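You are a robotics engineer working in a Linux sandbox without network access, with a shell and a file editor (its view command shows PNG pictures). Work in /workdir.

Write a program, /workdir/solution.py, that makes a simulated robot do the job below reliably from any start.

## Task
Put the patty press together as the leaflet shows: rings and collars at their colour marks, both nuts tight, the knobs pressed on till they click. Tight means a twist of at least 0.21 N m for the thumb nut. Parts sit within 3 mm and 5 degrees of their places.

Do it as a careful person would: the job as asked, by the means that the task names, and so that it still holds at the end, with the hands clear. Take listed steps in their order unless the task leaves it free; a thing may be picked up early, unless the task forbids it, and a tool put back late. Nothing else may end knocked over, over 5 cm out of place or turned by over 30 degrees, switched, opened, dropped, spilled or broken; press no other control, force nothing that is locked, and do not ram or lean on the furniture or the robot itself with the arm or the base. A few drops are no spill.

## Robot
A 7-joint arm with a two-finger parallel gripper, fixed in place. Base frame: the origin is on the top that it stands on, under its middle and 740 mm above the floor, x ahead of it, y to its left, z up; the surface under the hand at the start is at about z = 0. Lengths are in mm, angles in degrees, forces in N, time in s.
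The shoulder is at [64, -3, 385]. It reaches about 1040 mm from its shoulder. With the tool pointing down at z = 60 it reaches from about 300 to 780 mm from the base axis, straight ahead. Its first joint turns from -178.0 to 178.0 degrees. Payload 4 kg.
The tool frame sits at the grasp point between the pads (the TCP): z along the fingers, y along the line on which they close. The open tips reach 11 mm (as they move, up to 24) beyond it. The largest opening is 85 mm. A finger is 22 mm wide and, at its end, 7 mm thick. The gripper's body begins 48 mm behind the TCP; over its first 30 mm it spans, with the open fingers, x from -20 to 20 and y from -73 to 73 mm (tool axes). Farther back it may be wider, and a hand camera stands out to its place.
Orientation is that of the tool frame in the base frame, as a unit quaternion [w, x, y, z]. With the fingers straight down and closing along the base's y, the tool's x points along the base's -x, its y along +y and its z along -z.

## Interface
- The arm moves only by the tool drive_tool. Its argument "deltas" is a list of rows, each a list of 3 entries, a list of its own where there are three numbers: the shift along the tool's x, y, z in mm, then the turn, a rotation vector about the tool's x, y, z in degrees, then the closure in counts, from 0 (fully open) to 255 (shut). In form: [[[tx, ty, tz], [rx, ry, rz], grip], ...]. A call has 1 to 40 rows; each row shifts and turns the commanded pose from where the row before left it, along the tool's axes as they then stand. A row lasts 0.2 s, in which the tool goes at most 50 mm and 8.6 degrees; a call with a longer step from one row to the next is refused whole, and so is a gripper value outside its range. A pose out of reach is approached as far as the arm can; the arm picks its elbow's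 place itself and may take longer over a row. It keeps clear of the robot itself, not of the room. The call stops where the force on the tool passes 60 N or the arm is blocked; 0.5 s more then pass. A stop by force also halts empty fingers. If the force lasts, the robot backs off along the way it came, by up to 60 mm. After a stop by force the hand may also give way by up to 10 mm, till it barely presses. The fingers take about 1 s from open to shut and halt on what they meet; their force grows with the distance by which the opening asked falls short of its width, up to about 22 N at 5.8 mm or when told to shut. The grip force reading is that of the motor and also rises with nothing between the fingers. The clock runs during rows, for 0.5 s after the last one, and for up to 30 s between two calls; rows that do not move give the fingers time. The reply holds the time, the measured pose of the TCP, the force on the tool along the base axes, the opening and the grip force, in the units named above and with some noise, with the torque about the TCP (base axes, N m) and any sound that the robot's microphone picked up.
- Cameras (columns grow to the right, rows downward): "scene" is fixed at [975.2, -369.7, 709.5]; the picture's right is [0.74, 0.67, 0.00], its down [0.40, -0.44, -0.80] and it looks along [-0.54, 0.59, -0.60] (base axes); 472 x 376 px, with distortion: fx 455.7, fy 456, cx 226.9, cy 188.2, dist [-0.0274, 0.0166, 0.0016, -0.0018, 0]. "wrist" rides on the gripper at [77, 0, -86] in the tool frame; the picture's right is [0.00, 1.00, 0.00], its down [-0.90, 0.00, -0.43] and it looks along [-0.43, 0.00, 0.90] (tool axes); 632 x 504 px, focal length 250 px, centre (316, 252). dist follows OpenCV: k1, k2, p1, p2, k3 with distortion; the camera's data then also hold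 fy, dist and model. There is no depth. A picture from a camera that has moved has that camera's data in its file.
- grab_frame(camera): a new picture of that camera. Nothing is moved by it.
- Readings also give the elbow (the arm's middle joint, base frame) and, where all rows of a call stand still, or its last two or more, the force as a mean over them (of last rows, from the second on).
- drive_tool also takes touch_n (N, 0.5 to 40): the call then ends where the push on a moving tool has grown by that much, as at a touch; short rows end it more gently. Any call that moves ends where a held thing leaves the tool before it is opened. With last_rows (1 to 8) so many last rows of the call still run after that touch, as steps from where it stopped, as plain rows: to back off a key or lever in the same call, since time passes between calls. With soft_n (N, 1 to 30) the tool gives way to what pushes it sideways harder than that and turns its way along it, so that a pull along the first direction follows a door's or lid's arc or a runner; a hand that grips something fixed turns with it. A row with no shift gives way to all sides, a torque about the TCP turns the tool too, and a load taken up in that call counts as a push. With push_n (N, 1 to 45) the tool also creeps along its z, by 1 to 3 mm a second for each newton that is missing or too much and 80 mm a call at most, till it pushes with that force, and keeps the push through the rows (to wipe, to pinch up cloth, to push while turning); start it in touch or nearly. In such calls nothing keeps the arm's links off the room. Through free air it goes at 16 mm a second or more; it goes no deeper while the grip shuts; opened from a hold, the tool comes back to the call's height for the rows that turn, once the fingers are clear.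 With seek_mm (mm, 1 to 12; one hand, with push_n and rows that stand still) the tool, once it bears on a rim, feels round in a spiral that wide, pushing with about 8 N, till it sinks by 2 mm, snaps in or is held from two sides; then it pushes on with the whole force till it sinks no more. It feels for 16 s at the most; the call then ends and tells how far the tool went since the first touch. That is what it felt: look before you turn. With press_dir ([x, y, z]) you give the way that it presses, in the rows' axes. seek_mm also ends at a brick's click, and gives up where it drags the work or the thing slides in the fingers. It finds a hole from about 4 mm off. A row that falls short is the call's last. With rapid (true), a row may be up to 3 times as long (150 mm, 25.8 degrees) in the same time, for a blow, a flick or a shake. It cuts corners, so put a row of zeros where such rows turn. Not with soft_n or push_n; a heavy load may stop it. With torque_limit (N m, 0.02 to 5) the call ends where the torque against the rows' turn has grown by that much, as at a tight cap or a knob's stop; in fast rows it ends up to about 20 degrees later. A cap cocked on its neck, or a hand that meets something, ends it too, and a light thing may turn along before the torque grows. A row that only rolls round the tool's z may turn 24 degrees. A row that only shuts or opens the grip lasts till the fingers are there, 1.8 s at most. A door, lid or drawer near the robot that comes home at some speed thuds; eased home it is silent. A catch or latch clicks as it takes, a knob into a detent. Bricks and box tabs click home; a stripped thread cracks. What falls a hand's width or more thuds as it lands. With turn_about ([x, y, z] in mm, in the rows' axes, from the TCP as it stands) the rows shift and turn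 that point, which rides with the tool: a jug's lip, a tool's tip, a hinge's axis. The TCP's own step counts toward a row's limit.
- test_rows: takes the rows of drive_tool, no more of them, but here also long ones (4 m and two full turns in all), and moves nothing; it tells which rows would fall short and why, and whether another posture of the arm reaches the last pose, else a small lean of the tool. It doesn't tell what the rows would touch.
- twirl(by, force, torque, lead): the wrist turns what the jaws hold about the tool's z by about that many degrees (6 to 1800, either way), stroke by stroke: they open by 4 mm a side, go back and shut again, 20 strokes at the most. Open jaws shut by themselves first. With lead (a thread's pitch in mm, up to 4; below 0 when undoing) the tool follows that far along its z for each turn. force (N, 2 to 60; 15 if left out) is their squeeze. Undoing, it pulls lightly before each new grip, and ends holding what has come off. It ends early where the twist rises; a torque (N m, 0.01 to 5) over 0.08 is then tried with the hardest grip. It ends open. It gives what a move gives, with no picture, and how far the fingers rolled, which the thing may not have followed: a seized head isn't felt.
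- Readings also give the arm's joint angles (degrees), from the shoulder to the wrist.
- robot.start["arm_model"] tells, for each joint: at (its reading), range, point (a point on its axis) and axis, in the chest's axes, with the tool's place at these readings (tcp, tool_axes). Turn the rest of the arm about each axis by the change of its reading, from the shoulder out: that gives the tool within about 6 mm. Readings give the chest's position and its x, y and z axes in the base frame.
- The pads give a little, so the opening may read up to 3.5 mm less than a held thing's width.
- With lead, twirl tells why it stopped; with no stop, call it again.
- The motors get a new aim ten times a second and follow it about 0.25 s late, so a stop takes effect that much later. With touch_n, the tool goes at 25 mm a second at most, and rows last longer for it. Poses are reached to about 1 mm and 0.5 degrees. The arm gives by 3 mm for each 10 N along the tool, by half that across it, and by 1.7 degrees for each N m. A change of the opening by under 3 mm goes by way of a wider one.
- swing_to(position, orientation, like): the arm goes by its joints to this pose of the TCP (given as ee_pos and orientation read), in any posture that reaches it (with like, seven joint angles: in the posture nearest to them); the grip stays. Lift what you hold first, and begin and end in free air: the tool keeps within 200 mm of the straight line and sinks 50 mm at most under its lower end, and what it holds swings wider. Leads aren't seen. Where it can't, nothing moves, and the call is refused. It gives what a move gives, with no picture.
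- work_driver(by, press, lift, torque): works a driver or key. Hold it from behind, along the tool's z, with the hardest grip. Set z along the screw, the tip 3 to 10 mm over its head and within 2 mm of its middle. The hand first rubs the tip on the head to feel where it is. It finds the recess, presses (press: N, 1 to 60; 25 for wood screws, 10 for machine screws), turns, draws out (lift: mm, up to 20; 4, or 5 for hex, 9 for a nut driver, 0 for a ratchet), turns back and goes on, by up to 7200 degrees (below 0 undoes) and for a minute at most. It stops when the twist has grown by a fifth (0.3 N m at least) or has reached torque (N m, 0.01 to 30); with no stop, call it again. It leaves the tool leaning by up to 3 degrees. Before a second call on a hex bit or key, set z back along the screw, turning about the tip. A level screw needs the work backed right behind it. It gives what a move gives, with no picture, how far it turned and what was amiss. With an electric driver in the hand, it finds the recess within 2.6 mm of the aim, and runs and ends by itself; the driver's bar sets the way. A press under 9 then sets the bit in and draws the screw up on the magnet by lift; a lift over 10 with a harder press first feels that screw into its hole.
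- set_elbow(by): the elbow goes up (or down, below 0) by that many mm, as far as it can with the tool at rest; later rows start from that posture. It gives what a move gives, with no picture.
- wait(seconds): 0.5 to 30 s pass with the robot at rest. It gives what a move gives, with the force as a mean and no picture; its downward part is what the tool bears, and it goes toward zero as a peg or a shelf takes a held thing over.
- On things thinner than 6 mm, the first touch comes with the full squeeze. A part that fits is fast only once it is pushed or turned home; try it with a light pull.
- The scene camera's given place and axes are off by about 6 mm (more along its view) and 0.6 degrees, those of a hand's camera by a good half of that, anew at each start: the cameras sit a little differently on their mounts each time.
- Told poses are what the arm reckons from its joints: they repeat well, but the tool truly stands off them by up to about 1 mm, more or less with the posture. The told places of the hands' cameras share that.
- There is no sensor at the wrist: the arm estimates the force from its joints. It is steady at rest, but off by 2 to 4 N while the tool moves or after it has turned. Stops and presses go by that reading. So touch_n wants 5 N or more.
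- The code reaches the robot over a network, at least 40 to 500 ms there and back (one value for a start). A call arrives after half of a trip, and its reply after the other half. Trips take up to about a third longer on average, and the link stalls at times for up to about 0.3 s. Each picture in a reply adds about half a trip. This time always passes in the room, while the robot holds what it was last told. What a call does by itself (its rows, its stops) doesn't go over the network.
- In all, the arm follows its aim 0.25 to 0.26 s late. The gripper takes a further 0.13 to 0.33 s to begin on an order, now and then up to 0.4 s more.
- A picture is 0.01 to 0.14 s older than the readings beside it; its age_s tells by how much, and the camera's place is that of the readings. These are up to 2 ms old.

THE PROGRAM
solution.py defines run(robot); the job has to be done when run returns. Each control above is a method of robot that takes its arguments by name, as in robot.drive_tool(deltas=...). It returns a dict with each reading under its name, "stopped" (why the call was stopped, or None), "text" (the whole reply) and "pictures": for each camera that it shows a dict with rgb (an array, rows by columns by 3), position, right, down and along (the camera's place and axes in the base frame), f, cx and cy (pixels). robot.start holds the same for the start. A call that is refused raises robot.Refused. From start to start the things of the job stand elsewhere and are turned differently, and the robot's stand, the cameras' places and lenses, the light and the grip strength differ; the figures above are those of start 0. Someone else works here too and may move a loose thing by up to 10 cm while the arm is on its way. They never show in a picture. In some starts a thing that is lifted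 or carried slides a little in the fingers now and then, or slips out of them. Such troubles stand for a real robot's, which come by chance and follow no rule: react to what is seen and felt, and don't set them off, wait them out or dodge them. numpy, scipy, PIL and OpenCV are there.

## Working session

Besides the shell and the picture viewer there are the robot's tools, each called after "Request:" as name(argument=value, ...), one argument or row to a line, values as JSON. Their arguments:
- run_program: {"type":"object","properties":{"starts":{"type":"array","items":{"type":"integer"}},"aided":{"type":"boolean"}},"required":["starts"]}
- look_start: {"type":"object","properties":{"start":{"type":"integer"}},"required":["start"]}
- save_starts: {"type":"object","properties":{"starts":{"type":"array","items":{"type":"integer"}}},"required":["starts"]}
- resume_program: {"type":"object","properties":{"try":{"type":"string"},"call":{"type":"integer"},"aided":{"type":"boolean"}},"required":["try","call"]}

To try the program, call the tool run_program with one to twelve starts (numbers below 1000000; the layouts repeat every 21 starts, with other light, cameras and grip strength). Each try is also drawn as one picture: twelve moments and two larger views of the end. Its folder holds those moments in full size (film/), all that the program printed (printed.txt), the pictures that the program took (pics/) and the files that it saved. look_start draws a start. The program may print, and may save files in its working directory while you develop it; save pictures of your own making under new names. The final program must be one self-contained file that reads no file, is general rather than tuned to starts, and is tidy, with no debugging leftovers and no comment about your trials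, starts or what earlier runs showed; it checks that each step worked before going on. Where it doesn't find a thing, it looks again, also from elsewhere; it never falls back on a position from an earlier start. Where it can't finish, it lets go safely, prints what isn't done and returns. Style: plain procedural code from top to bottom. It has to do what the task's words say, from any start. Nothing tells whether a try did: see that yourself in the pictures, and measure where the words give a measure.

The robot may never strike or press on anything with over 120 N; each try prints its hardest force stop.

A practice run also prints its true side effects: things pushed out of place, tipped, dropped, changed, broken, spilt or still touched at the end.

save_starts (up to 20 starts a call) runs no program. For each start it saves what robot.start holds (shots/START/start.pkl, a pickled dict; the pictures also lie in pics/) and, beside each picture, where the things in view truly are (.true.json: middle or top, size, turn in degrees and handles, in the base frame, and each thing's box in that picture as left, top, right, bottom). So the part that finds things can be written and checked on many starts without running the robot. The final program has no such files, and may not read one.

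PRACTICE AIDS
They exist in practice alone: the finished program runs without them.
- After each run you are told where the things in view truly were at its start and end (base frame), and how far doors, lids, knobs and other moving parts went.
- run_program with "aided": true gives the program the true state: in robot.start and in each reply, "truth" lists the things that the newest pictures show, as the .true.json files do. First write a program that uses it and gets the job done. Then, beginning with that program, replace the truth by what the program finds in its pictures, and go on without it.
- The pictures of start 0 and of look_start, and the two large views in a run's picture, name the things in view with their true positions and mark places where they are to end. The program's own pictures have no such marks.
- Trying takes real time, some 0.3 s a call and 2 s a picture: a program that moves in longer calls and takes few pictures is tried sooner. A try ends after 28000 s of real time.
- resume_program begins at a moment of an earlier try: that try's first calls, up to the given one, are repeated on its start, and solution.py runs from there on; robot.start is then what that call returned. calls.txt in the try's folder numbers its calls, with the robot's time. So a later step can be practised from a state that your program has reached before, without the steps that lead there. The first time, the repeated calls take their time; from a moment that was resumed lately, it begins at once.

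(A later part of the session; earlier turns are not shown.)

Request:
run_program(
  starts=[0,1,2,3,4,5,6,7,8,9,10,11],
  aided=true,
)

```text
start 0: the program ran to its end; ended at 62 s after 34 calls; force stops 0; side effects: none; picture: runs/015_start0/film.png
truly, at the start (base frame, mm): press base middle [356.0, 166.0, 49.0], turned -87.0 degrees; red mould ring middle [139.0, 271.0, 24.0], turned -1.0 degrees; press plunger middle [-166.0, 359.0, 42.0], turned -4.0 degrees; red stem collar middle [610.0, 160.0, 15.0], turned 124.0 degrees; mould disc middle [245.0, 118.0, 6.0], turned 39.0 degrees; yellow mould ring middle [-52.0, 270.0, 24.0], turned 0.0 degrees; press plunger middle [-39.0, 347.0, 50.0], turned 130.0 degrees; yellow stem collar middle [657.0, 194.0, 15.0], turned 75.0 degrees; mould disc middle [52.0, 389.0, 14.0], turned -82.0 degrees; green mould ring middle [46.0, 272.0, 24.0], turned -114.0 degrees; press plunger middle [366.0, 350.0, 42.0], turned -177.0 degrees; green stem collar middle [563.0, 132.0, 15.0], turned 2.0 degrees; spacer sleeve middle [447.0, 373.0, 29.0], turned -168.0 degrees; spacer sleeve middle [795.0, 130.0, 29.0], turned 76.0 degrees; press bridge middle [725.0, 275.0, 25.0], turned 90.0 degrees; plunger knob middle [528.0, 209.0, 21.0], turned -107.0 degrees
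truly, at the end (base frame, mm): press base middle [356.0, 166.0, 49.0], turned -87.0 degrees; mould disc middle [-194.0, 282.0, 6.0], turned 113.0 degrees; red mould ring middle [139.0, 271.0, 24.0], turned -1.0 degrees; press plunger middle [-166.0, 359.0, 42.0], turned -4.0 degrees; red stem collar middle [610.0, 160.0, 15.0], turned 124.0 degrees; mould disc middle [245.0, 118.0, 6.0], turned 39.0 degrees; yellow mould ring middle [-52.0, 270.0, 24.0], turned 0.0 degrees; press plunger middle [-39.0, 347.0, 50.0], turned 130.0 degrees; yellow stem collar middle [657.0, 194.0, 15.0], turned 75.0 degrees; mould disc middle [52.0, 389.0, 14.0], turned -82.0 degrees; green mould ring middle [46.0, 272.0, 24.0], turned -114.0 degrees; press plunger middle [366.0, 350.0, 42.0], turned -177.0 degrees; green stem collar middle [563.0, 132.0, 15.0], turned 2.0 degrees; spacer sleeve middle [447.0, 373.0, 29.0], turned -168.0 degrees; spacer sleeve middle [795.0, 130.0, 29.0], turned 76.0 degrees; press bridge middle [725.0, 275.0, 25.0], turned 90.0 degrees
[] 17 61.3 27

start 1: the program ran to its end; ended at 64 s after 31 calls; force stops 0; side effects: none; picture: runs/015_start1/film.png
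truly, at the start (base frame, mm): press base middle [335.0, 355.0, 49.0], turned 0.0 degrees; press plunger middle [-170.0, 434.0, 42.0], turned 140.0 degrees; red stem collar middle [607.0, 170.0, 11.0], turned 138.0 degrees; mould disc middle [279.0, 211.0, 6.0], turned -16.0 degrees; yellow mould ring middle [-56.0, 292.0, 24.0], turned 115.0 degrees; yellow stem collar middle [652.0, 242.0, 15.0], turned 15.0 degrees; mould disc middle [266.0, 120.0, 6.0], turned -57.0 degrees; press plunger middle [58.0, 437.0, 50.0], turned 45.0 degrees; green stem collar middle [462.0, 190.0, 7.0], turned -174.0 degrees; spacer sleeve middle [350.0, 166.0, 29.0], turned -75.0 degrees; spacer sleeve middle [415.0, 243.0, 29.0], turned 136.0 degrees; press bridge middle [730.0, 331.0, 25.0], turned 93.0 degrees; plunger knob middle [519.0, 280.0, 21.0], turned 142.0 degrees; plunger knob middle [603.0, 289.0, 21.0], turned 3.0 degrees; plunger knob middle [664.0, 292.0, 21.0], turned 3.0 degrees; thumb nut middle [565.0, 366.0, 16.0], turned 92.0 degrees
truly, at the end (base frame, mm): press base middle [335.0, 355.0, 49.0], turned 0.0 degrees; mould disc middle [-161.0, 301.0, 6.0], turned 118.0 degrees; red mould ring middle [149.0, 288.0, 24.0], turned 113.0 degrees; press plunger middle [-170.0, 434.0, 42.0], turned 140.0 degrees; red stem collar middle [607.0, 170.0, 11.0], turned 138.0 degrees; mould disc middle [279.0, 211.0, 6.0], turned -16.0 degrees; yellow mould ring middle [-56.0, 292.0, 24.0], turned 115.0 degrees; press plunger middle [-74.0, 410.0, 50.0], turned -77.0 degrees; yellow stem collar middle [652.0, 242.0, 15.0], turned 15.0 degrees; mould disc middle [266.0, 120.0, 6.0], turned -57.0 degrees; green mould ring middle [39.0, 354.0, 24.0], turned -178.0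 degrees; press plunger middle [58.0, 437.0, 50.0], turned 45.0 degrees; green stem collar middle [462.0, 190.0, 7.0], turned -174.0 degrees; spacer sleeve middle [350.0, 166.0, 29.0], turned -75.0 degrees; spacer sleeve middle [415.0, 243.0, 29.0], turned 136.0 degrees; press bridge middle [730.0, 331.0, 25.0], turned 93.0 degrees
[] 15 63.6 22

start 2: the program ran to its end; ended at 153 s after 86 calls; force stops 0; side effects: none; picture: runs/015_start2/film.png
truly, at the start (base frame, mm): press base middle [488.0, 14.0, 49.0], turned -45.0 degrees; mould disc middle [138.0, 383.0, 6.0], turned -67.0 degrees; red mould ring middle [341.0, 16.0, 16.0], turned 29.0 degrees; press plunger middle [220.0, 377.0, 47.0], turned 96.0 degrees; red stem collar middle [591.0, -266.0, 15.0], turned -18.0 degrees; mould disc middle [352.0, 299.0, 14.0], turned -45.0 degrees; yellow mould ring middle [189.0, 263.0, 24.0], turned -45.0 degrees; press plunger middle [297.0, 119.0, 50.0], turned -112.0 degrees; yellow stem collar middle [584.0, -326.0, 15.0], turned -111.0 degrees; mould disc middle [350.0, -129.0, 6.0], turned -51.0 degrees; green mould ring middle [351.0, 191.0, 24.0], turned -126.0 degrees; press plunger middle [260.0, 290.0, 50.0], turned -122.0 degrees; green stem collar middle [465.0, -184.0, 7.0], turned -156.0 degrees; spacer sleeve middle [466.0, -262.0, 29.0], turned -28.0 degrees; spacer sleeve middle [651.0, -28.0, 29.0], turned 33.0 degrees; press bridge middle [743.0, -283.0, 25.0], turned 45.0 degrees
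truly, at the end (base frame, mm): press base middle [488.0, 14.0, 49.0], turned -45.0 degrees; mould disc middle [138.0, 383.0, 6.0], turned -67.0 degrees; red mould ring middle [341.0, 16.0, 16.0], turned 29.0 degrees; press plunger middle [220.0, 377.0, 47.0], turned 96.0 degrees; red stem collar middle [591.0, -266.0, 15.0], turned -18.0 degrees; mould disc middle [352.0, 299.0, 14.0], turned -45.0 degrees; yellow mould ring middle [189.0, 263.0, 24.0], turned -45.0 degrees; press plunger middle [297.0, 119.0, 50.0], turned -112.0 degrees; yellow stem collar middle [584.0, -326.0, 15.0], turned -111.0 degrees; mould disc middle [350.0, -129.0, 6.0], turned -51.0 degrees; green mould ring middle [351.0, 191.0, 24.0], turned -126.0 degrees; press plunger middle [260.0, 290.0, 50.0], turned -122.0 degrees; green stem collar middle [465.0, -184.0, 7.0], turned -156.0 degrees; spacer sleeve middle [466.0, -262.0, 29.0], turned -28.0 degrees; press bridge middle [743.0, -283.0, 25.0], turned 45.0 degrees; plunger knob middle [550.0, -172.0, 21.0], turned -66.0 degrees
[('plunger', 'pale')] 41 153.3 60

start 3: the program ran to its end; ended at 74 s after 43 calls; force stops 0; side effects: none; picture: runs/015_start3/film.png
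truly, at the start (base frame, mm): press base middle [335.0, 355.0, 49.0], turned 0.0 degrees; mould disc middle [346.0, 161.0, 6.0], turned -158.0 degrees; red mould ring middle [122.0, 320.0, 24.0], turned 0.0 degrees; press plunger middle [-54.0, 463.0, 50.0], turned -89.0 degrees; red stem collar middle [593.0, 220.0, 15.0], turned 0.0 degrees; mould disc middle [-151.0, 359.0, 6.0], turned 132.0 degrees; yellow mould ring middle [-52.0, 320.0, 24.0], turned 0.0 degrees; press plunger middle [45.0, 402.0, 50.0], turned -125.0 degrees; yellow stem collar middle [644.0, 245.0, 15.0], turned 155.0 degrees; mould disc middle [252.0, 254.0, 6.0], turned 14.0 degrees; green mould ring middle [35.0, 320.0, 24.0], turned 0.0 degrees; press plunger middle [160.0, 425.0, 50.0], turned -15.0 degrees; green stem collar middle [497.0, 246.0, 11.0], turned -76.0 degrees; spacer sleeve middle [439.0, 164.0, 29.0], turned 4.0 degrees; spacer sleeve middle [801.0, 168.0, 29.0], turned -48.0 degrees; press bridge middle [725.0, 325.0, 25.0], turned 90.0 degrees
truly, at the end (base frame, mm): press base middle [335.0, 355.0, 49.0], turned 0.0 degrees; mould disc middle [346.0, 161.0, 6.0], turned -158.0 degrees; red mould ring middle [122.0, 320.0, 24.0], turned 0.0 degrees; press plunger middle [-54.0, 463.0, 50.0], turned -89.0 degrees; red stem collar middle [593.0, 220.0, 15.0], turned 0.0 degrees; mould disc middle [-151.0, 359.0, 6.0], turned 132.0 degrees; yellow mould ring middle [-52.0, 320.0, 24.0], turned 0.0 degrees; press plunger middle [45.0, 402.0, 50.0], turned -125.0 degrees; yellow stem collar middle [644.0, 245.0, 15.0], turned 155.0 degrees; mould disc middle [252.0, 254.0, 6.0], turned 14.0 degrees; green mould ring middle [35.0, 320.0, 24.0], turned 0.0 degrees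; press plunger middle [160.0, 425.0, 50.0], turned -15.0 degrees; green stem collar middle [497.0, 246.0, 11.0], turned -76.0 degrees; spacer sleeve middle [439.0, 164.0, 29.0], turned 4.0 degrees; spacer sleeve middle [801.0, 168.0, 29.0], turned -48.0 degrees; press bridge middle [725.0, 325.0, 25.0], turned 90.0 degrees
[] 21 74.0 28

start 4: the program ran to its end; ended at 181 s after 88 calls; force stops 0; side effects: none; picture: runs/015_start4/film.png
truly, at the start (base frame, mm): press base middle [331.0, 250.0, 49.0], turned 91.0 degrees; mould disc middle [-25.0, 410.0, 14.0], turned 86.0 degrees; red mould ring middle [108.0, 295.0, 24.0], turned 30.0 degrees; press plunger middle [-221.0, 389.0, 42.0], turned 25.0 degrees; red stem collar middle [520.0, 122.0, 11.0], turned -111.0 degrees; mould disc middle [208.0, 371.0, 6.0], turned -28.0 degrees; yellow mould ring middle [-155.0, 268.0, 23.0], turned -10.0 degrees; press plunger middle [269.0, 61.0, 42.0], turned -30.0 degrees; yellow stem collar middle [580.0, 144.0, 15.0], turned -75.0 degrees; green mould ring middle [-35.0, 317.0, 24.0], turned 105.0 degrees; press plunger middle [89.0, 403.0, 50.0], turned -17.0 degrees; green stem collar middle [421.0, 208.0, 7.0], turned 127.0 degrees; spacer sleeve middle [597.0, -17.0, 29.0], turned 89.0 degrees; spacer sleeve middle [430.0, 98.0, 29.0], turned 153.0 degrees; press bridge middle [675.0, 275.0, 25.0], turned 90.0 degrees; plunger knob middle [477.0, 228.0, 21.0], turned 92.0 degrees
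truly, at the end (base frame, mm): press base middle [331.0, 250.0, 49.0], turned 91.0 degrees; mould disc middle [-25.0, 410.0, 14.0], turned 86.0 degrees; red mould ring middle [108.0, 295.0, 24.0], turned 30.0 degrees; press plunger middle [-221.0, 389.0, 42.0], turned 25.0 degrees; red stem collar middle [520.0, 122.0, 11.0], turned -111.0 degrees; mould disc middle [208.0, 371.0, 6.0], turned -28.0 degrees; yellow mould ring middle [-155.0, 268.0, 23.0], turned -10.0 degrees; press plunger middle [269.0, 61.0, 42.0], turned -30.0 degrees; yellow stem collar middle [580.0, 144.0, 15.0], turned -75.0 degrees; green mould ring middle [-35.0, 317.0, 24.0], turned 105.0 degrees; press plunger middle [89.0, 403.0, 50.0], turned -17.0 degrees; green stem collar middle [421.0, 208.0, 7.0], turned 127.0 degrees; spacer sleeve middle [597.0, -17.0, 29.0], turned 89.0 degrees; spacer sleeve middle [430.0, 98.0, 29.0], turned 153.0 degrees; press bridge middle [675.0, 275.0, 25.0], turned 90.0 degrees; plunger knob middle [546.0, 240.0, 21.0], turned 0.0 degrees
[('plunger', 'pale')] 41 180.5 70

start 5: the program ran to its end; ended at 51 s after 31 calls; force stops 0; side effects: none; picture: runs/015_start5/film.png
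truly, at the start (base frame, mm): press base middle [335.0, 355.0, 49.0], turned 0.0 degrees; mould disc middle [50.0, 290.0, 14.0], turned 90.0 degrees; red mould ring middle [135.0, 353.0, 24.0], turned -27.0 degrees; press plunger middle [-68.0, 393.0, 50.0], turned -118.0 degrees; red stem collar middle [593.0, 244.0, 15.0], turned -129.0 degrees; mould disc middle [219.0, 249.0, 6.0], turned -26.0 degrees; yellow mould ring middle [-193.0, 299.0, 16.0], turned 153.0 degrees; press plunger middle [58.0, 464.0, 50.0], turned -157.0 degrees; yellow stem collar middle [633.0, 182.0, 15.0], turned -129.0 degrees; mould disc middle [209.0, 129.0, 6.0], turned -91.0 degrees; green mould ring middle [28.0, 378.0, 24.0], turned 119.0 degrees; press plunger middle [369.0, 147.0, 42.0], turned 178.0 degrees; green stem collar middle [553.0, 236.0, 15.0], turned 88.0 degrees; spacer sleeve middle [327.0, 198.0, 29.0], turned -80.0 degrees; spacer sleeve middle [423.0, 213.0, 29.0], turned -124.0 degrees; press bridge middle [725.0, 325.0, 25.0], turned 90.0 degrees
truly, at the end (base frame, mm): press base middle [335.0, 355.0, 49.0], turned 0.0 degrees; mould disc middle [50.0, 290.0, 14.0], turned 90.0 degrees; red mould ring middle [135.0, 353.0, 24.0], turned -27.0 degrees; press plunger middle [-68.0, 393.0, 50.0], turned -118.0 degrees; red stem collar middle [593.0, 244.0, 15.0], turned -129.0 degrees; mould disc middle [219.0, 249.0, 6.0], turned -26.0 degrees; yellow mould ring middle [-193.0, 299.0, 16.0], turned 153.0 degrees; press plunger middle [58.0, 464.0, 50.0], turned -157.0 degrees; yellow stem collar middle [633.0, 182.0, 15.0], turned -129.0 degrees; mould disc middle [209.0, 129.0, 6.0], turned -91.0 degrees; green mould ring middle [28.0, 378.0,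 24.0], turned 119.0 degrees; press plunger middle [369.0, 147.0, 42.0], turned 178.0 degrees; green stem collar middle [553.0, 236.0, 15.0], turned 88.0 degrees; spacer sleeve middle [327.0, 198.0, 29.0], turned -80.0 degrees; spacer sleeve middle [423.0, 213.0, 29.0], turned -124.0 degrees; press bridge middle [725.0, 325.0, 25.0], turned 90.0 degrees
[] 15 50.8 20

start 6: the program ran to its end; ended at 56 s after 34 calls; force stops 0; side effects: none; picture: runs/015_start6/film.png
truly, at the start (base frame, mm): press base middle [258.0, 281.0, 49.0], turned -92.0 degrees; red mould ring middle [87.0, 296.0, 24.0], turned -115.0 degrees; press plunger middle [-78.0, 417.0, 50.0], turned -131.0 degrees; red stem collar middle [566.0, 251.0, 15.0], turned -178.0 degrees; mould disc middle [94.0, 387.0, 14.0], turned 45.0 degrees; yellow mould ring middle [-102.0, 304.0, 24.0], turned 0.0 degrees; press plunger middle [12.0, 388.0, 50.0], turned 21.0 degrees; yellow stem collar middle [604.0, 236.0, 15.0], turned -69.0 degrees; mould disc middle [-193.0, 260.0, 6.0], turned -70.0 degrees; green mould ring middle [-8.0, 309.0, 24.0], turned 107.0 degrees; press plunger middle [-196.0, 435.0, 42.0], turned 71.0 degrees; green stem collar middle [491.0, 231.0, 15.0], turned 40.0 degrees; spacer sleeve middle [538.0, 407.0, 37.0], turned -151.0 degrees; spacer sleeve middle [420.0, 244.0, 29.0], turned -170.0 degrees; press bridge middle [675.0, 325.0, 25.0], turned 90.0 degrees; plunger knob middle [485.0, 290.0, 21.0], turned 0.0 degrees
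truly, at the end (base frame, mm): press base middle [258.0, 281.0, 49.0], turned -92.0 degrees; mould disc middle [-102.0, 209.0, 14.0], turned 0.0 degrees; red mould ring middle [87.0, 296.0, 24.0], turned -115.0 degrees; press plunger middle [-78.0, 417.0, 50.0], turned -131.0 degrees; red stem collar middle [566.0, 251.0, 15.0], turned -178.0 degrees; mould disc middle [94.0, 387.0, 14.0], turned 45.0 degrees; yellow mould ring middle [-102.0, 304.0, 24.0], turned 0.0 degrees; press plunger middle [12.0, 388.0, 50.0], turned 21.0 degrees; yellow stem collar middle [604.0, 236.0, 15.0], turned -69.0 degrees; mould disc middle [-193.0, 260.0, 6.0], turned -70.0 degrees; green mould ring middle [-8.0, 309.0, 24.0], turned 107.0 degrees; press plunger middle [-196.0, 435.0, 42.0], turned 71.0 degrees; green stem collar middle [491.0, 231.0, 15.0], turned 40.0 degrees; spacer sleeve middle [538.0, 407.0, 37.0], turned -151.0 degrees; spacer sleeve middle [420.0, 244.0, 29.0], turned -170.0 degrees; press bridge middle [675.0, 325.0, 25.0], turned 90.0 degrees
[] 17 56.1 21

start 7: the program ran to its end; ended at 83 s after 43 calls; force stops 0; side effects: none; picture: runs/015_start7/film.png
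truly, at the start (base frame, mm): press base middle [351.0, 262.0, 49.0], turned 84.0 degrees; mould disc middle [-219.0, 450.0, 6.0], turned -39.0 degrees; red mould ring middle [100.0, 294.0, 24.0], turned 171.0 degrees; press plunger middle [-49.0, 444.0, 50.0], turned -43.0 degrees; red stem collar middle [552.0, 167.0, 7.0], turned 134.0 degrees; mould disc middle [185.0, 235.0, 6.0], turned -136.0 degrees; yellow mould ring middle [-165.0, 330.0, 21.0], turned 106.0 degrees; press plunger middle [73.0, 388.0, 50.0], turned -31.0 degrees; yellow stem collar middle [632.0, 195.0, 15.0], turned -16.0 degrees; mould disc middle [169.0, 386.0, 6.0], turned -103.0 degrees; green mould ring middle [-30.0, 329.0, 24.0], turned 179.0 degrees; press plunger middle [185.0, 95.0, 42.0], turned 171.0 degrees; green stem collar middle [485.0, 220.0, 15.0], turned 0.0 degrees; spacer sleeve middle [567.0, 570.0, 29.0], turned 19.0 degrees; spacer sleeve middle [763.0, 374.0, 29.0], turned 41.0 degrees; press bridge middle [675.0, 325.0, 25.0], turned 90.0 degrees
truly, at the end (base frame, mm): press base middle [351.0, 262.0, 49.0], turned 84.0 degrees; mould disc middle [-219.0, 450.0, 6.0], turned -39.0 degrees; red mould ring middle [100.0, 294.0, 24.0], turned 171.0 degrees; press plunger middle [-49.0, 444.0, 50.0], turned -43.0 degrees; red stem collar middle [552.0, 167.0, 7.0], turned 134.0 degrees; mould disc middle [185.0, 235.0, 6.0], turned -136.0 degrees; yellow mould ring middle [-165.0, 330.0, 21.0], turned 106.0 degrees; press plunger middle [73.0, 388.0, 50.0], turned -31.0 degrees; yellow stem collar middle [632.0, 195.0, 15.0], turned -16.0 degrees; mould disc middle [169.0, 386.0, 6.0], turned -103.0 degrees; green mould ring middle [-30.0, 329.0, 24.0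], turned 179.0 degrees; press plunger middle [185.0, 95.0, 42.0], turned 171.0 degrees; green stem collar middle [485.0, 220.0, 15.0], turned 0.0 degrees; spacer sleeve middle [567.0, 570.0, 29.0], turned 19.0 degrees; spacer sleeve middle [763.0, 374.0, 29.0], turned 41.0 degrees; press bridge middle [675.0, 325.0, 25.0], turned 90.0 degrees
[] 21 82.3 32

start 8: the program ran to its end; ended at 102 s after 63 calls; force stops 0; side effects: none; picture: runs/015_start8/film.png
truly, at the start (base frame, mm): press base middle [341.0, 367.0, 49.0], turned 7.0 degrees; red mould ring middle [90.0, 305.0, 24.0], turned -178.0 degrees; press plunger middle [-87.0, 451.0, 50.0], turned 8.0 degrees; red stem collar middle [555.0, 242.0, 15.0], turned -98.0 degrees; mould disc middle [310.0, 91.0, 6.0], turned 63.0 degrees; yellow mould ring middle [-63.0, 339.0, 24.0], turned -162.0 degrees; press plunger middle [37.0, 450.0, 50.0], turned 146.0 degrees; yellow stem collar middle [630.0, 225.0, 15.0], turned 15.0 degrees; mould disc middle [294.0, 223.0, 6.0], turned 134.0 degrees; green mould ring middle [12.0, 317.0, 24.0], turned -4.0 degrees; press plunger middle [118.0, 408.0, 50.0], turned -80.0 degrees; green stem collar middle [477.0, 263.0, 7.0], turned -21.0 degrees; spacer sleeve middle [419.0, 126.0, 29.0], turned 19.0 degrees; spacer sleeve middle [464.0, 171.0, 29.0], turned 100.0 degrees; press bridge middle [725.0, 325.0, 25.0], turned 90.0 degrees; plunger knob middle [535.0, 290.0, 21.0], turned 0.0 degrees
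truly, at the end (base frame, mm): press base middle [341.0, 367.0, 49.0], turned 7.0 degrees; red mould ring middle [90.0, 305.0, 24.0], turned -178.0 degrees; press plunger middle [-87.0, 451.0, 50.0], turned 8.0 degrees; red stem collar middle [555.0, 242.0, 15.0], turned -98.0 degrees; mould disc middle [310.0, 91.0, 6.0], turned 63.0 degrees; yellow mould ring middle [-63.0, 339.0, 24.0], turned -162.0 degrees; press plunger middle [37.0, 450.0, 50.0], turned 146.0 degrees; yellow stem collar middle [630.0, 225.0, 15.0], turned 15.0 degrees; mould disc middle [294.0, 223.0, 6.0], turned 134.0 degrees; green mould ring middle [12.0, 317.0, 24.0], turned -4.0 degrees; press plunger middle [118.0, 408.0, 50.0], turned -80.0 degrees; green stem collar middle [477.0, 263.0, 7.0], turned -21.0 degrees; spacer sleeve middle [419.0, 126.0, 29.0], turned 19.0 degrees; spacer sleeve middle [464.0, 171.0, 29.0], turned 100.0 degrees; press bridge middle [725.0, 325.0, 25.0], turned 90.0 degrees; plunger knob middle [535.0, 290.0, 21.0], turned 0.0 degrees
[] 31 101.9 37

start 9: the program ran to its end; ended at 61 s after 34 calls; force stops 0; side effects: none; picture: runs/015_start9/film.png
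truly, at the start (base frame, mm): press base middle [496.0, 18.0, 49.0], turned -40.0 degrees; red mould ring middle [332.0, 159.0, 24.0], turned 40.0 degrees; red stem collar middle [563.0, -261.0, 15.0], turned 52.0 degrees; mould disc middle [330.0, -82.0, 6.0], turned 178.0 degrees; press plunger middle [287.0, -7.0, 42.0], turned -131.0 degrees; yellow stem collar middle [604.0, -283.0, 15.0], turned -60.0 degrees; mould disc middle [449.0, -133.0, 6.0], turned 179.0 degrees; green mould ring middle [339.0, 307.0, 24.0], turned -147.0 degrees; press plunger middle [409.0, 234.0, 50.0], turned -56.0 degrees; green stem collar middle [500.0, -174.0, 7.0], turned -75.0 degrees; spacer sleeve middle [768.0, -361.0, 10.0], turned 40.0 degrees; spacer sleeve middle [711.0, -216.0, 37.0], turned -57.0 degrees; press bridge middle [743.0, -283.0, 25.0], turned 45.0 degrees; plunger knob middle [583.0, -173.0, 21.0], turned -45.0 degrees; plunger knob middle [627.0, -216.0, 21.0], turned -45.0 degrees; plunger knob middle [670.0, -259.0, 21.0], turned -45.0 degrees
truly, at the end (base frame, mm): press base middle [496.0, 18.0, 49.0], turned -40.0 degrees; red stem collar middle [563.0, -261.0, 15.0], turned 52.0 degrees; mould disc middle [330.0, -82.0, 6.0], turned 178.0 degrees; press plunger middle [287.0, -7.0, 42.0], turned -131.0 degrees; yellow stem collar middle [604.0, -283.0, 15.0], turned -60.0 degrees; mould disc middle [449.0, -133.0, 6.0], turned 179.0 degrees; press plunger middle [409.0, 234.0, 50.0], turned -56.0 degrees; green stem collar middle [500.0, -174.0, 7.0], turned -75.0 degrees; spacer sleeve middle [768.0, -361.0, 10.0], turned 40.0 degrees; spacer sleeve middle [711.0, -216.0, 37.0], turned -57.0 degrees; press bridge middle [743.0, -283.0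, 25.0], turned 45.0 degrees; plunger knob middle [583.0, -173.0, 21.0], turned -45.0 degrees; plunger knob middle [627.0, -216.0, 21.0], turned -45.0 degrees; plunger knob middle [670.0, -259.0, 21.0], turned -45.0 degrees; thumb nut middle [650.0, -105.0, 16.0], turned -172.0 degrees; thumb nut middle [748.0, -92.0, 16.0], turned 56.0 degrees
[] 17 61.2 26

start 10: the program ran to its end; ended at 59 s after 34 calls; force stops 0; side effects: none; picture: runs/015_start10/film.png
truly, at the start (base frame, mm): press base middle [346.0, 372.0, 49.0], turned -5.0 degrees; mould disc middle [-175.0, 310.0, 6.0], turned 81.0 degrees; red mould ring middle [122.0, 320.0, 24.0], turned 0.0 degrees; press plunger middle [-75.0, 455.0, 50.0], turned 59.0 degrees; red stem collar middle [577.0, 207.0, 15.0], turned -114.0 degrees; mould disc middle [239.0, 230.0, 6.0], turned -107.0 degrees; yellow mould ring middle [-92.0, 298.0, 24.0], turned -114.0 degrees; press plunger middle [21.0, 447.0, 50.0], turned 15.0 degrees; yellow stem collar middle [651.0, 220.0, 15.0], turned 0.0 degrees; mould disc middle [347.0, 189.0, 6.0], turned 78.0 degrees; green mould ring middle [10.0, 299.0, 24.0], turned 172.0 degrees; press plunger middle [122.0, 420.0, 50.0], turned 0.0 degrees; green stem collar middle [507.0, 244.0, 15.0], turned 12.0 degrees; spacer sleeve middle [546.0, 122.0, 29.0], turned 82.0 degrees; spacer sleeve middle [369.0, 270.0, 29.0], turned -20.0 degrees; press bridge middle [725.0, 325.0, 25.0], turned 90.0 degrees
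truly, at the end (base frame, mm): press base middle [346.0, 372.0, 49.0], turned -5.0 degrees; mould disc middle [-175.0, 310.0, 6.0], turned 81.0 degrees; red mould ring middle [122.0, 320.0, 24.0], turned 0.0 degrees; press plunger middle [-75.0, 455.0, 50.0], turned 59.0 degrees; red stem collar middle [577.0, 207.0, 15.0], turned -114.0 degrees; mould disc middle [239.0, 230.0, 6.0], turned -107.0 degrees; yellow mould ring middle [-92.0, 298.0, 24.0], turned -114.0 degrees; yellow stem collar middle [651.0, 220.0, 15.0], turned 0.0 degrees; mould disc middle [347.0, 189.0, 6.0], turned 78.0 degrees; green mould ring middle [10.0, 299.0, 24.0], turned 172.0 degrees; green stem collar middle [507.0, 244.0, 15.0], turned 12.0 degrees; spacer sleeve middle [546.0, 122.0, 29.0], turned 82.0 degrees; spacer sleeve middle [369.0, 270.0, 29.0], turned -20.0 degrees; press bridge middle [725.0, 325.0, 25.0], turned 90.0 degrees; plunger knob middle [535.0, 290.0, 21.0], turned 0.0 degrees; plunger knob middle [596.0, 290.0, 21.0], turned 0.0 degrees
[] 17 59.1 21

start 11: the program ran to its end; ended at 85 s after 39 calls; force stops 0; side effects: none; picture: runs/015_start11/film.png
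truly, at the start (base frame, mm): press base middle [339.0, 369.0, 49.0], turned -5.0 degrees; mould disc middle [196.0, 87.0, 6.0], turned -4.0 degrees; red mould ring middle [139.0, 274.0, 24.0], turned -166.0 degrees; press plunger middle [-119.0, 389.0, 46.0], turned -171.0 degrees; red stem collar middle [586.0, 161.0, 11.0], turned 175.0 degrees; mould disc middle [235.0, 217.0, 6.0], turned -36.0 degrees; yellow mould ring middle [-58.0, 257.0, 24.0], turned 179.0 degrees; press plunger middle [-177.0, 294.0, 42.0], turned 158.0 degrees; yellow stem collar middle [662.0, 186.0, 15.0], turned -113.0 degrees; mould disc middle [399.0, 136.0, 6.0], turned 103.0 degrees; green mould ring middle [30.0, 320.0, 24.0], turned 110.0 degrees; press plunger middle [338.0, 212.0, 42.0], turned -88.0 degrees; green stem collar middle [543.0, 186.0, 15.0], turned 90.0 degrees; spacer sleeve middle [391.0, 224.0, 29.0], turned -95.0 degrees; spacer sleeve middle [533.0, 531.0, 29.0], turned 3.0 degrees; press bridge middle [725.0, 325.0, 25.0], turned 90.0 degrees
truly, at the end (base frame, mm): press base middle [339.0, 369.0, 49.0], turned -5.0 degrees; mould disc middle [196.0, 87.0, 6.0], turned -4.0 degrees; red mould ring middle [139.0, 274.0, 24.0], turned -166.0 degrees; press plunger middle [-119.0, 389.0, 46.0], turned -171.0 degrees; red stem collar middle [586.0, 161.0, 11.0], turned 175.0 degrees; mould disc middle [235.0, 217.0, 6.0], turned -36.0 degrees; yellow mould ring middle [-58.0, 257.0, 24.0], turned 179.0 degrees; press plunger middle [-177.0, 294.0, 42.0], turned 158.0 degrees; yellow stem collar middle [662.0, 186.0, 15.0], turned -113.0 degrees; mould disc middle [399.0, 136.0, 6.0], turned 103.0 degrees; green mould ring middle [30.0, 320.0, 24.0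], turned 110.0 degrees; press plunger middle [338.0, 212.0, 42.0], turned -88.0 degrees; green stem collar middle [543.0, 186.0, 15.0], turned 90.0 degrees; spacer sleeve middle [391.0, 224.0, 29.0], turned -95.0 degrees; spacer sleeve middle [533.0, 531.0, 29.0], turned 3.0 degrees; press bridge middle [725.0, 325.0, 25.0], turned 90.0 degrees
[] 19 84.7 32
```

Request:
run_program(
  starts=[12,13,14,15,16,17,18,19,20],
  aided=true,
)

```text
start 12: the program ran to its end; ended at 65 s after 34 calls; force stops 0; side effects: none; picture: runs/016_start12/film.png
truly, at the start (base frame, mm): press base middle [105.0, 320.0, 49.0], turned 139.0 degrees; red mould ring middle [-70.0, 439.0, 16.0], turned 12.0 degrees; press plunger middle [-310.0, 73.0, 42.0], turned 179.0 degrees; red stem collar middle [282.0, 525.0, 11.0], turned -164.0 degrees; mould disc middle [-107.0, 295.0, 14.0], turned 163.0 degrees; press plunger middle [-321.0, 327.0, 50.0], turned -171.0 degrees; yellow stem collar middle [286.0, 617.0, 15.0], turned 29.0 degrees; mould disc middle [-1.0, 279.0, 6.0], turned 139.0 degrees; press plunger middle [-33.0, 524.0, 42.0], turned 61.0 degrees; green stem collar middle [232.0, 479.0, 11.0], turned 140.0 degrees; spacer sleeve middle [47.0, 539.0, 29.0], turned 53.0 degrees; spacer sleeve middle [367.0, 534.0, 29.0], turned 80.0 degrees; press bridge middle [283.0, 742.0, 25.0], turned 135.0 degrees; plunger knob middle [180.0, 536.0, 21.0], turned -25.0 degrees; plunger knob middle [217.0, 626.0, 21.0], turned 45.0 degrees; plunger knob middle [214.0, 701.0, 21.0], turned 22.0 degrees
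truly, at the end (base frame, mm): press base middle [105.0, 320.0, 49.0], turned 139.0 degrees; red mould ring middle [-70.0, 439.0, 16.0], turned 12.0 degrees; press plunger middle [-310.0, 73.0, 42.0], turned 179.0 degrees; red stem collar middle [282.0, 525.0, 11.0], turned -164.0 degrees; mould disc middle [-107.0, 295.0, 14.0], turned 163.0 degrees; yellow mould ring middle [-329.0, 211.0, 24.0], turned 87.0 degrees; press plunger middle [-321.0, 327.0, 50.0], turned -171.0 degrees; yellow stem collar middle [286.0, 617.0, 15.0], turned 29.0 degrees; mould disc middle [-1.0, 279.0, 6.0], turned 139.0 degrees; green mould ring middle [-184.0, 249.0, 24.0], turned -25.0 degrees; press plunger middle [-33.0, 524.0, 42.0], turned 61.0 degrees; green stem collar middle [232.0, 479.0, 11.0], turned 140.0 degrees; spacer sleeve middle [47.0, 539.0, 29.0], turned 53.0 degrees; spacer sleeve middle [367.0, 534.0, 29.0], turned 80.0 degrees; press bridge middle [283.0, 742.0, 25.0], turned 135.0 degrees; plunger knob middle [180.0, 536.0, 21.0], turned -25.0 degrees
[] 17 64.7 32

start 13: the program ran to its end; ended at 68 s after 34 calls; force stops 0; side effects: none; picture: runs/016_start13/film.png
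truly, at the start (base frame, mm): press base middle [365.0, 282.0, 49.0], turned -93.0 degrees; mould disc middle [-143.0, 347.0, 6.0], turned -75.0 degrees; red mould ring middle [97.0, 436.0, 24.0], turned 12.0 degrees; press plunger middle [-93.0, 452.0, 50.0], turned 166.0 degrees; red stem collar middle [607.0, 201.0, 15.0], turned -67.0 degrees; mould disc middle [101.0, 356.0, 14.0], turned -4.0 degrees; yellow mould ring middle [-53.0, 342.0, 24.0], turned 141.0 degrees; press plunger middle [-19.0, 442.0, 50.0], turned -70.0 degrees; yellow stem collar middle [658.0, 182.0, 15.0], turned -170.0 degrees; mould disc middle [321.0, 102.0, 6.0], turned 6.0 degrees; green mould ring middle [35.0, 320.0, 24.0], turned 0.0 degrees; press plunger middle [257.0, 244.0, 42.0], turned 138.0 degrees; green stem collar middle [542.0, 189.0, 15.0], turned -137.0 degrees; spacer sleeve middle [812.0, 282.0, 29.0], turned 62.0 degrees; spacer sleeve middle [672.0, 385.0, 37.0], turned -141.0 degrees; press bridge middle [725.0, 325.0, 25.0], turned 90.0 degrees
truly, at the end (base frame, mm): press base middle [365.0, 282.0, 49.0], turned -93.0 degrees; red mould ring middle [97.0, 436.0, 24.0], turned 12.0 degrees; red stem collar middle [607.0, 201.0, 15.0], turned -67.0 degrees; mould disc middle [101.0, 356.0, 14.0], turned -4.0 degrees; press plunger middle [-19.0, 442.0, 50.0], turned -70.0 degrees; yellow stem collar middle [658.0, 182.0, 15.0], turned -170.0 degrees; mould disc middle [321.0, 102.0, 6.0], turned 6.0 degrees; green mould ring middle [35.0, 320.0, 24.0], turned 0.0 degrees; press plunger middle [257.0, 244.0, 42.0], turned 138.0 degrees; green stem collar middle [542.0, 189.0, 15.0], turned -137.0 degrees; spacer sleeve middle [812.0, 282.0, 29.0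], turned 62.0 degrees; spacer sleeve middle [672.0, 385.0, 37.0], turned -141.0 degrees; press bridge middle [725.0, 325.0, 25.0], turned 90.0 degrees; plunger knob middle [489.0, 251.0, 13.0], turned -40.0 degrees; plunger knob middle [596.0, 290.0, 21.0], turned 0.0 degrees; plunger knob middle [657.0, 290.0, 21.0], turned 0.0 degrees
[] 17 67.1 30

start 14: the program ran to its end; ended at 92 s after 56 calls; force stops 0; side effects: none; picture: runs/016_start14/film.png
truly, at the start (base frame, mm): press base middle [339.0, 384.0, 49.0], turned 5.0 degrees; red mould ring middle [126.0, 323.0, 24.0], turned -2.0 degrees; press plunger middle [-180.0, 288.0, 42.0], turned -2.0 degrees; red stem collar middle [575.0, 162.0, 11.0], turned -2.0 degrees; mould disc middle [-60.0, 368.0, 14.0], turned 21.0 degrees; yellow mould ring middle [-31.0, 447.0, 24.0], turned -12.0 degrees; press plunger middle [42.0, 426.0, 50.0], turned -2.0 degrees; yellow stem collar middle [658.0, 195.0, 15.0], turned 169.0 degrees; mould disc middle [230.0, 238.0, 6.0], turned 147.0 degrees; green mould ring middle [39.0, 326.0, 24.0], turned -2.0 degrees; press plunger middle [145.0, 426.0, 50.0], turned 140.0 degrees; green stem collar middle [535.0, 220.0, 15.0], turned 0.0 degrees; spacer sleeve middle [447.0, 177.0, 29.0], turned -121.0 degrees; spacer sleeve middle [460.0, 225.0, 29.0], turned 146.0 degrees; press bridge middle [725.0, 325.0, 25.0], turned 90.0 degrees; plunger knob middle [513.0, 279.0, 21.0], turned 45.0 degrees
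truly, at the end (base frame, mm): press base middle [339.0, 384.0, 49.0], turned 5.0 degrees; red mould ring middle [126.0, 323.0, 24.0], turned -2.0 degrees; press plunger middle [-180.0, 288.0, 42.0], turned -2.0 degrees; red stem collar middle [575.0, 162.0, 11.0], turned -2.0 degrees; mould disc middle [-60.0, 368.0, 14.0], turned 21.0 degrees; yellow mould ring middle [-31.0, 447.0, 24.0], turned -12.0 degrees; press plunger middle [42.0, 426.0, 50.0], turned -2.0 degrees; yellow stem collar middle [658.0, 195.0, 15.0], turned 169.0 degrees; mould disc middle [230.0, 238.0, 6.0], turned 147.0 degrees; green mould ring middle [39.0, 326.0, 24.0], turned -2.0 degrees; press plunger middle [145.0, 426.0, 50.0], turned 140.0 degrees; green stem collar middle [535.0, 220.0, 15.0], turned 0.0 degrees; spacer sleeve middle [447.0, 177.0, 29.0], turned -121.0 degrees; spacer sleeve middle [460.0, 225.0, 29.0], turned 146.0 degrees; press bridge middle [725.0, 325.0, 25.0], turned 90.0 degrees; plunger knob middle [513.0, 279.0, 21.0], turned 45.0 degrees
[] 25 91.8 30

start 15: the program ran to its end; ended at 186 s after 87 calls; force stops 0; side effects: none; picture: runs/016_start15/film.png
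truly, at the start (base frame, mm): press base middle [235.0, 305.0, 49.0], turned 0.0 degrees; red mould ring middle [53.0, 296.0, 24.0], turned 100.0 degrees; press plunger middle [-267.0, 381.0, 42.0], turned -107.0 degrees; red stem collar middle [518.0, 161.0, 15.0], turned -33.0 degrees; mould disc middle [-141.0, 356.0, 14.0], turned 91.0 degrees; yellow mould ring middle [-152.0, 270.0, 24.0], turned 0.0 degrees; press plunger middle [-46.0, 395.0, 50.0], turned -123.0 degrees; yellow stem collar middle [559.0, 148.0, 15.0], turned 8.0 degrees; mould disc middle [319.0, 142.0, 6.0], turned -40.0 degrees; green mould ring middle [-33.0, 284.0, 24.0], turned -89.0 degrees; press plunger middle [192.0, 203.0, 42.0], turned -11.0 degrees; green stem collar middle [417.0, 203.0, 15.0], turned -24.0 degrees; spacer sleeve middle [249.0, 390.0, 29.0], turned -21.0 degrees; spacer sleeve middle [545.0, 345.0, 37.0], turned -151.0 degrees; press bridge middle [618.0, 282.0, 25.0], turned 90.0 degrees; plunger knob middle [435.0, 268.0, 21.0], turned -34.0 degrees
truly, at the end (base frame, mm): press base middle [235.0, 305.0, 49.0], turned 0.0 degrees; red mould ring middle [53.0, 296.0, 24.0], turned 100.0 degrees; press plunger middle [-267.0, 381.0, 42.0], turned -107.0 degrees; red stem collar middle [518.0, 161.0, 15.0], turned -33.0 degrees; mould disc middle [-141.0, 356.0, 14.0], turned 91.0 degrees; yellow mould ring middle [-152.0, 270.0, 24.0], turned 0.0 degrees; press plunger middle [-46.0, 395.0, 50.0], turned -123.0 degrees; yellow stem collar middle [559.0, 148.0, 15.0], turned 8.0 degrees; mould disc middle [319.0, 142.0, 6.0], turned -40.0 degrees; green mould ring middle [-33.0, 284.0, 24.0], turned -89.0 degrees; press plunger middle [192.0, 203.0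, 42.0], turned -11.0 degrees; green stem collar middle [417.0, 203.0, 15.0], turned -24.0 degrees; spacer sleeve middle [249.0, 390.0, 29.0], turned -21.0 degrees; spacer sleeve middle [545.0, 345.0, 37.0], turned -151.0 degrees; press bridge middle [618.0, 282.0, 25.0], turned 90.0 degrees; plunger knob middle [435.0, 268.0, 21.0], turned -34.0 degrees
[('plunger', 'pale')] 41 185.4 67

start 16: the program ran to its end; ended at 175 s after 86 calls; force stops 0; side effects: none; picture: runs/016_start16/film.png
truly, at the start (base frame, mm): press base middle [220.0, 374.0, 49.0], turned -2.0 degrees; red mould ring middle [22.0, 320.0, 24.0], turned 0.0 degrees; press plunger middle [-211.0, 446.0, 47.0], turned -42.0 degrees; red stem collar middle [493.0, 220.0, 15.0], turned 0.0 degrees; mould disc middle [142.0, 221.0, 6.0], turned -16.0 degrees; yellow mould ring middle [-84.0, 425.0, 24.0], turned 5.0 degrees; yellow stem collar middle [569.0, 213.0, 15.0], turned 53.0 degrees; mould disc middle [23.0, 433.0, 14.0], turned -145.0 degrees; green mould ring middle [-65.0, 320.0, 24.0], turned 0.0 degrees; press plunger middle [-162.0, 295.0, 50.0], turned -44.0 degrees; green stem collar middle [325.0, 252.0, 7.0], turned 70.0 degrees; spacer sleeve middle [252.0, 160.0, 29.0], turned -74.0 degrees; spacer sleeve middle [414.0, 260.0, 37.0], turned -90.0 degrees; press bridge middle [625.0, 325.0, 25.0], turned 90.0 degrees; plunger knob middle [445.0, 316.0, 21.0], turned 86.0 degrees; plunger knob middle [496.0, 290.0, 21.0], turned 0.0 degrees
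truly, at the end (base frame, mm): press base middle [220.0, 374.0, 49.0], turned -2.0 degrees; red mould ring middle [22.0, 320.0, 24.0], turned 0.0 degrees; press plunger middle [-211.0, 446.0, 47.0], turned -42.0 degrees; red stem collar middle [493.0, 220.0, 15.0], turned 0.0 degrees; mould disc middle [142.0, 221.0, 6.0], turned -16.0 degrees; yellow stem collar middle [569.0, 213.0, 15.0], turned 53.0 degrees; mould disc middle [23.0, 433.0, 14.0], turned -145.0 degrees; press plunger middle [-162.0, 295.0, 50.0], turned -44.0 degrees; green stem collar middle [325.0, 252.0, 7.0], turned 70.0 degrees; spacer sleeve middle [252.0, 160.0, 29.0], turned -74.0 degrees; spacer sleeve middle [414.0, 260.0, 37.0], turned -90.0 degrees; press bridge middle [625.0, 325.0, 25.0], turned 90.0 degrees; plunger knob middle [445.0, 316.0, 21.0], turned 86.0 degrees; plunger knob middle [496.0, 290.0, 21.0], turned 0.0 degrees; plunger knob middle [570.0, 278.0, 21.0], turned -149.0 degrees; thumb nut middle [447.0, 479.0, 9.0], turned -134.0 degrees
[('plunger', 'pale')] 41 174.5 64

start 17: the program ran to its end; ended at 75 s after 36 calls; force stops 0; side effects: none; picture: runs/016_start17/film.png
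truly, at the start (base frame, mm): press base middle [332.0, 382.0, 49.0], turned -4.0 degrees; red mould ring middle [138.0, 305.0, 24.0], turned 116.0 degrees; press plunger middle [-119.0, 455.0, 46.0], turned 68.0 degrees; red stem collar middle [577.0, 198.0, 15.0], turned -52.0 degrees; mould disc middle [380.0, 150.0, 6.0], turned -57.0 degrees; yellow mould ring middle [-114.0, 312.0, 21.0], turned -168.0 degrees; press plunger middle [16.0, 424.0, 50.0], turned 100.0 degrees; yellow stem collar middle [640.0, 195.0, 15.0], turned 170.0 degrees; mould disc middle [264.0, 187.0, 6.0], turned 61.0 degrees; green mould ring middle [35.0, 320.0, 24.0], turned 0.0 degrees; press plunger middle [127.0, 394.0, 50.0], turned 86.0 degrees; green stem collar middle [465.0, 175.0, 7.0], turned -162.0 degrees; spacer sleeve middle [367.0, 228.0, 29.0], turned -161.0 degrees; spacer sleeve middle [661.0, 367.0, 37.0], turned -67.0 degrees; press bridge middle [725.0, 325.0, 25.0], turned 90.0 degrees; plunger knob middle [535.0, 290.0, 21.0], turned 0.0 degrees
truly, at the end (base frame, mm): press base middle [332.0, 382.0, 49.0], turned -4.0 degrees; mould disc middle [183.0, 128.0, 6.0], turned 39.0 degrees; red mould ring middle [138.0, 305.0, 24.0], turned 116.0 degrees; press plunger middle [-119.0, 455.0, 46.0], turned 68.0 degrees; red stem collar middle [577.0, 198.0, 15.0], turned -52.0 degrees; mould disc middle [380.0, 150.0, 6.0], turned -57.0 degrees; yellow mould ring middle [-114.0, 312.0, 21.0], turned -168.0 degrees; press plunger middle [16.0, 424.0, 50.0], turned 100.0 degrees; yellow stem collar middle [640.0, 195.0, 15.0], turned 170.0 degrees; mould disc middle [264.0, 187.0, 6.0], turned 61.0 degrees; green mould ring middle [35.0, 320.0, 24.0],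 turned 0.0 degrees; press plunger middle [127.0, 394.0, 50.0], turned 86.0 degrees; green stem collar middle [465.0, 175.0, 7.0], turned -162.0 degrees; spacer sleeve middle [367.0, 228.0, 29.0], turned -161.0 degrees; spacer sleeve middle [661.0, 367.0, 37.0], turned -67.0 degrees; press bridge middle [725.0, 325.0, 25.0], turned 90.0 degrees
[] 17 73.8 23

start 18: the program ran to its end; ended at 61 s after 34 calls; force stops 0; side effects: none; picture: runs/016_start18/film.png
truly, at the start (base frame, mm): press base middle [335.0, 355.0, 49.0], turned 0.0 degrees; mould disc middle [223.0, 225.0, 6.0], turned 48.0 degrees; red mould ring middle [122.0, 320.0, 24.0], turned 0.0 degrees; press plunger middle [-86.0, 441.0, 50.0], turned 162.0 degrees; red stem collar middle [574.0, 245.0, 15.0], turned 126.0 degrees; mould disc middle [278.0, 112.0, 6.0], turned -178.0 degrees; press plunger middle [42.0, 436.0, 50.0], turned 137.0 degrees; yellow stem collar middle [631.0, 194.0, 15.0], turned -94.0 degrees; mould disc middle [361.0, 225.0, 6.0], turned -104.0 degrees; press plunger middle [146.0, 443.0, 50.0], turned 70.0 degrees; green stem collar middle [541.0, 201.0, 15.0], turned 78.0 degrees; spacer sleeve middle [549.0, 550.0, 29.0], turned -101.0 degrees; spacer sleeve middle [479.0, 375.0, 21.0], turned 33.0 degrees; press bridge middle [725.0, 325.0, 25.0], turned 90.0 degrees; plunger knob middle [493.0, 297.0, 14.0], turned 71.0 degrees; plunger knob middle [610.0, 303.0, 21.0], turned 1.0 degrees
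truly, at the end (base frame, mm): press base middle [335.0, 355.0, 49.0], turned 0.0 degrees; mould disc middle [223.0, 225.0, 6.0], turned 48.0 degrees; red mould ring middle [122.0, 320.0, 24.0], turned 0.0 degrees; press plunger middle [-86.0, 441.0, 50.0], turned 162.0 degrees; red stem collar middle [574.0, 245.0, 15.0], turned 126.0 degrees; mould disc middle [278.0, 112.0, 6.0], turned -178.0 degrees; press plunger middle [42.0, 436.0, 50.0], turned 137.0 degrees; yellow stem collar middle [631.0, 194.0, 15.0], turned -94.0 degrees; mould disc middle [361.0, 225.0, 6.0], turned -104.0 degrees; press plunger middle [146.0, 443.0, 50.0], turned 70.0 degrees; green stem collar middle [541.0, 201.0, 15.0], turned 78.0 degrees; spacer sleeve middle [549.0, 550.0, 29.0], turned -101.0 degrees; spacer sleeve middle [479.0, 375.0, 21.0], turned 33.0 degrees; press bridge middle [725.0, 325.0, 25.0], turned 90.0 degrees; plunger knob middle [493.0, 297.0, 14.0], turned 71.0 degrees; plunger knob middle [610.0, 303.0, 21.0], turned 1.0 degrees
[] 17 60.9 26

start 19: the program ran to its end; ended at 78 s after 39 calls; force stops 0; side effects: none; picture: runs/016_start19/film.png
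truly, at the start (base frame, mm): press base middle [403.0, 133.0, 49.0], turned -87.0 degrees; mould disc middle [-172.0, 449.0, 6.0], turned -67.0 degrees; red mould ring middle [237.0, 332.0, 16.0], turned -26.0 degrees; red stem collar middle [606.0, 159.0, 11.0], turned 173.0 degrees; mould disc middle [-48.0, 437.0, 14.0], turned -168.0 degrees; yellow mould ring middle [-52.0, 320.0, 24.0], turned 0.0 degrees; press plunger middle [42.0, 394.0, 50.0], turned 70.0 degrees; yellow stem collar middle [649.0, 216.0, 15.0], turned -3.0 degrees; mould disc middle [113.0, 374.0, 14.0], turned -83.0 degrees; green mould ring middle [35.0, 320.0, 24.0], turned 0.0 degrees; press plunger middle [252.0, 216.0, 42.0], turned 158.0 degrees; green stem collar middle [568.0, 172.0, 12.0], turned 5.0 degrees; spacer sleeve middle [801.0, 350.0, 29.0], turned 82.0 degrees; spacer sleeve middle [805.0, 395.0, 10.0], turned -93.0 degrees; press bridge middle [728.0, 317.0, 25.0], turned 87.0 degrees; plunger knob middle [537.0, 291.0, 21.0], turned -3.0 degrees
truly, at the end (base frame, mm): press base middle [403.0, 133.0, 49.0], turned -87.0 degrees; mould disc middle [-172.0, 449.0, 6.0], turned -67.0 degrees; red mould ring middle [237.0, 332.0, 16.0], turned -26.0 degrees; press plunger middle [-151.0, 262.0, 42.0], turned -22.0 degrees; red stem collar middle [606.0, 159.0, 11.0], turned 173.0 degrees; mould disc middle [-48.0, 437.0, 14.0], turned -168.0 degrees; yellow mould ring middle [-52.0, 320.0, 24.0], turned 0.0 degrees; press plunger middle [42.0, 394.0, 50.0], turned 70.0 degrees; yellow stem collar middle [649.0, 216.0, 15.0], turned -3.0 degrees; mould disc middle [113.0, 374.0, 14.0], turned -83.0 degrees; green mould ring middle [35.0, 320.0, 24.0], turned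 0.0 degrees; press plunger middle [252.0, 216.0, 42.0], turned 158.0 degrees; green stem collar middle [568.0, 172.0, 12.0], turned 5.0 degrees; spacer sleeve middle [801.0, 350.0, 29.0], turned 82.0 degrees; spacer sleeve middle [805.0, 395.0, 10.0], turned -93.0 degrees; press bridge middle [728.0, 317.0, 25.0], turned 87.0 degrees
[] 19 77.6 36

start 20: the program ran to its end; ended at 69 s after 35 calls; force stops 0; side effects: none; picture: runs/016_start20/film.png
truly, at the start (base frame, mm): press base middle [335.0, 305.0, 49.0], turned 0.0 degrees; mould disc middle [153.0, 379.0, 14.0], turned -54.0 degrees; red mould ring middle [122.0, 270.0, 24.0], turned 0.0 degrees; press plunger middle [-34.0, 346.0, 50.0], turned -163.0 degrees; red stem collar middle [587.0, 148.0, 15.0], turned 179.0 degrees; mould disc middle [314.0, 68.0, 6.0], turned 52.0 degrees; yellow mould ring middle [-173.0, 289.0, 16.0], turned -148.0 degrees; press plunger middle [47.0, 390.0, 50.0], turned -24.0 degrees; yellow stem collar middle [654.0, 144.0, 15.0], turned 118.0 degrees; mould disc middle [372.0, 168.0, 6.0], turned 80.0 degrees; green mould ring middle [16.0, 273.0, 24.0], turned -93.0 degrees; press plunger middle [226.0, 153.0, 42.0], turned -35.0 degrees; green stem collar middle [492.0, 127.0, 7.0], turned 115.0 degrees; spacer sleeve middle [827.0, 233.0, 29.0], turned -110.0 degrees; spacer sleeve middle [529.0, 456.0, 29.0], turned 94.0 degrees; press bridge middle [725.0, 275.0, 25.0], turned 90.0 degrees
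truly, at the end (base frame, mm): press base middle [335.0, 305.0, 49.0], turned 0.0 degrees; mould disc middle [153.0, 379.0, 14.0], turned -54.0 degrees; red mould ring middle [122.0, 270.0, 24.0], turned 0.0 degrees; press plunger middle [-34.0, 346.0, 50.0], turned -163.0 degrees; red stem collar middle [587.0, 148.0, 15.0], turned 179.0 degrees; mould disc middle [314.0, 68.0, 6.0], turned 52.0 degrees; yellow mould ring middle [-173.0, 289.0, 16.0], turned -148.0 degrees; press plunger middle [47.0, 390.0, 50.0], turned -24.0 degrees; yellow stem collar middle [654.0, 144.0, 15.0], turned 118.0 degrees; mould disc middle [372.0, 168.0, 6.0], turned 80.0 degrees; green mould ring middle [16.0, 273.0, 24.0], turned -93.0 degrees; press plunger middle [226.0, 153.0, 42.0], turned -35.0 degrees; green stem collar middle [492.0, 127.0, 7.0], turned 115.0 degrees; spacer sleeve middle [827.0, 233.0, 29.0], turned -110.0 degrees; spacer sleeve middle [529.0, 456.0, 29.0], turned 94.0 degrees; press bridge middle [725.0, 275.0, 25.0], turned 90.0 degrees
[] 17 68.7 29
```

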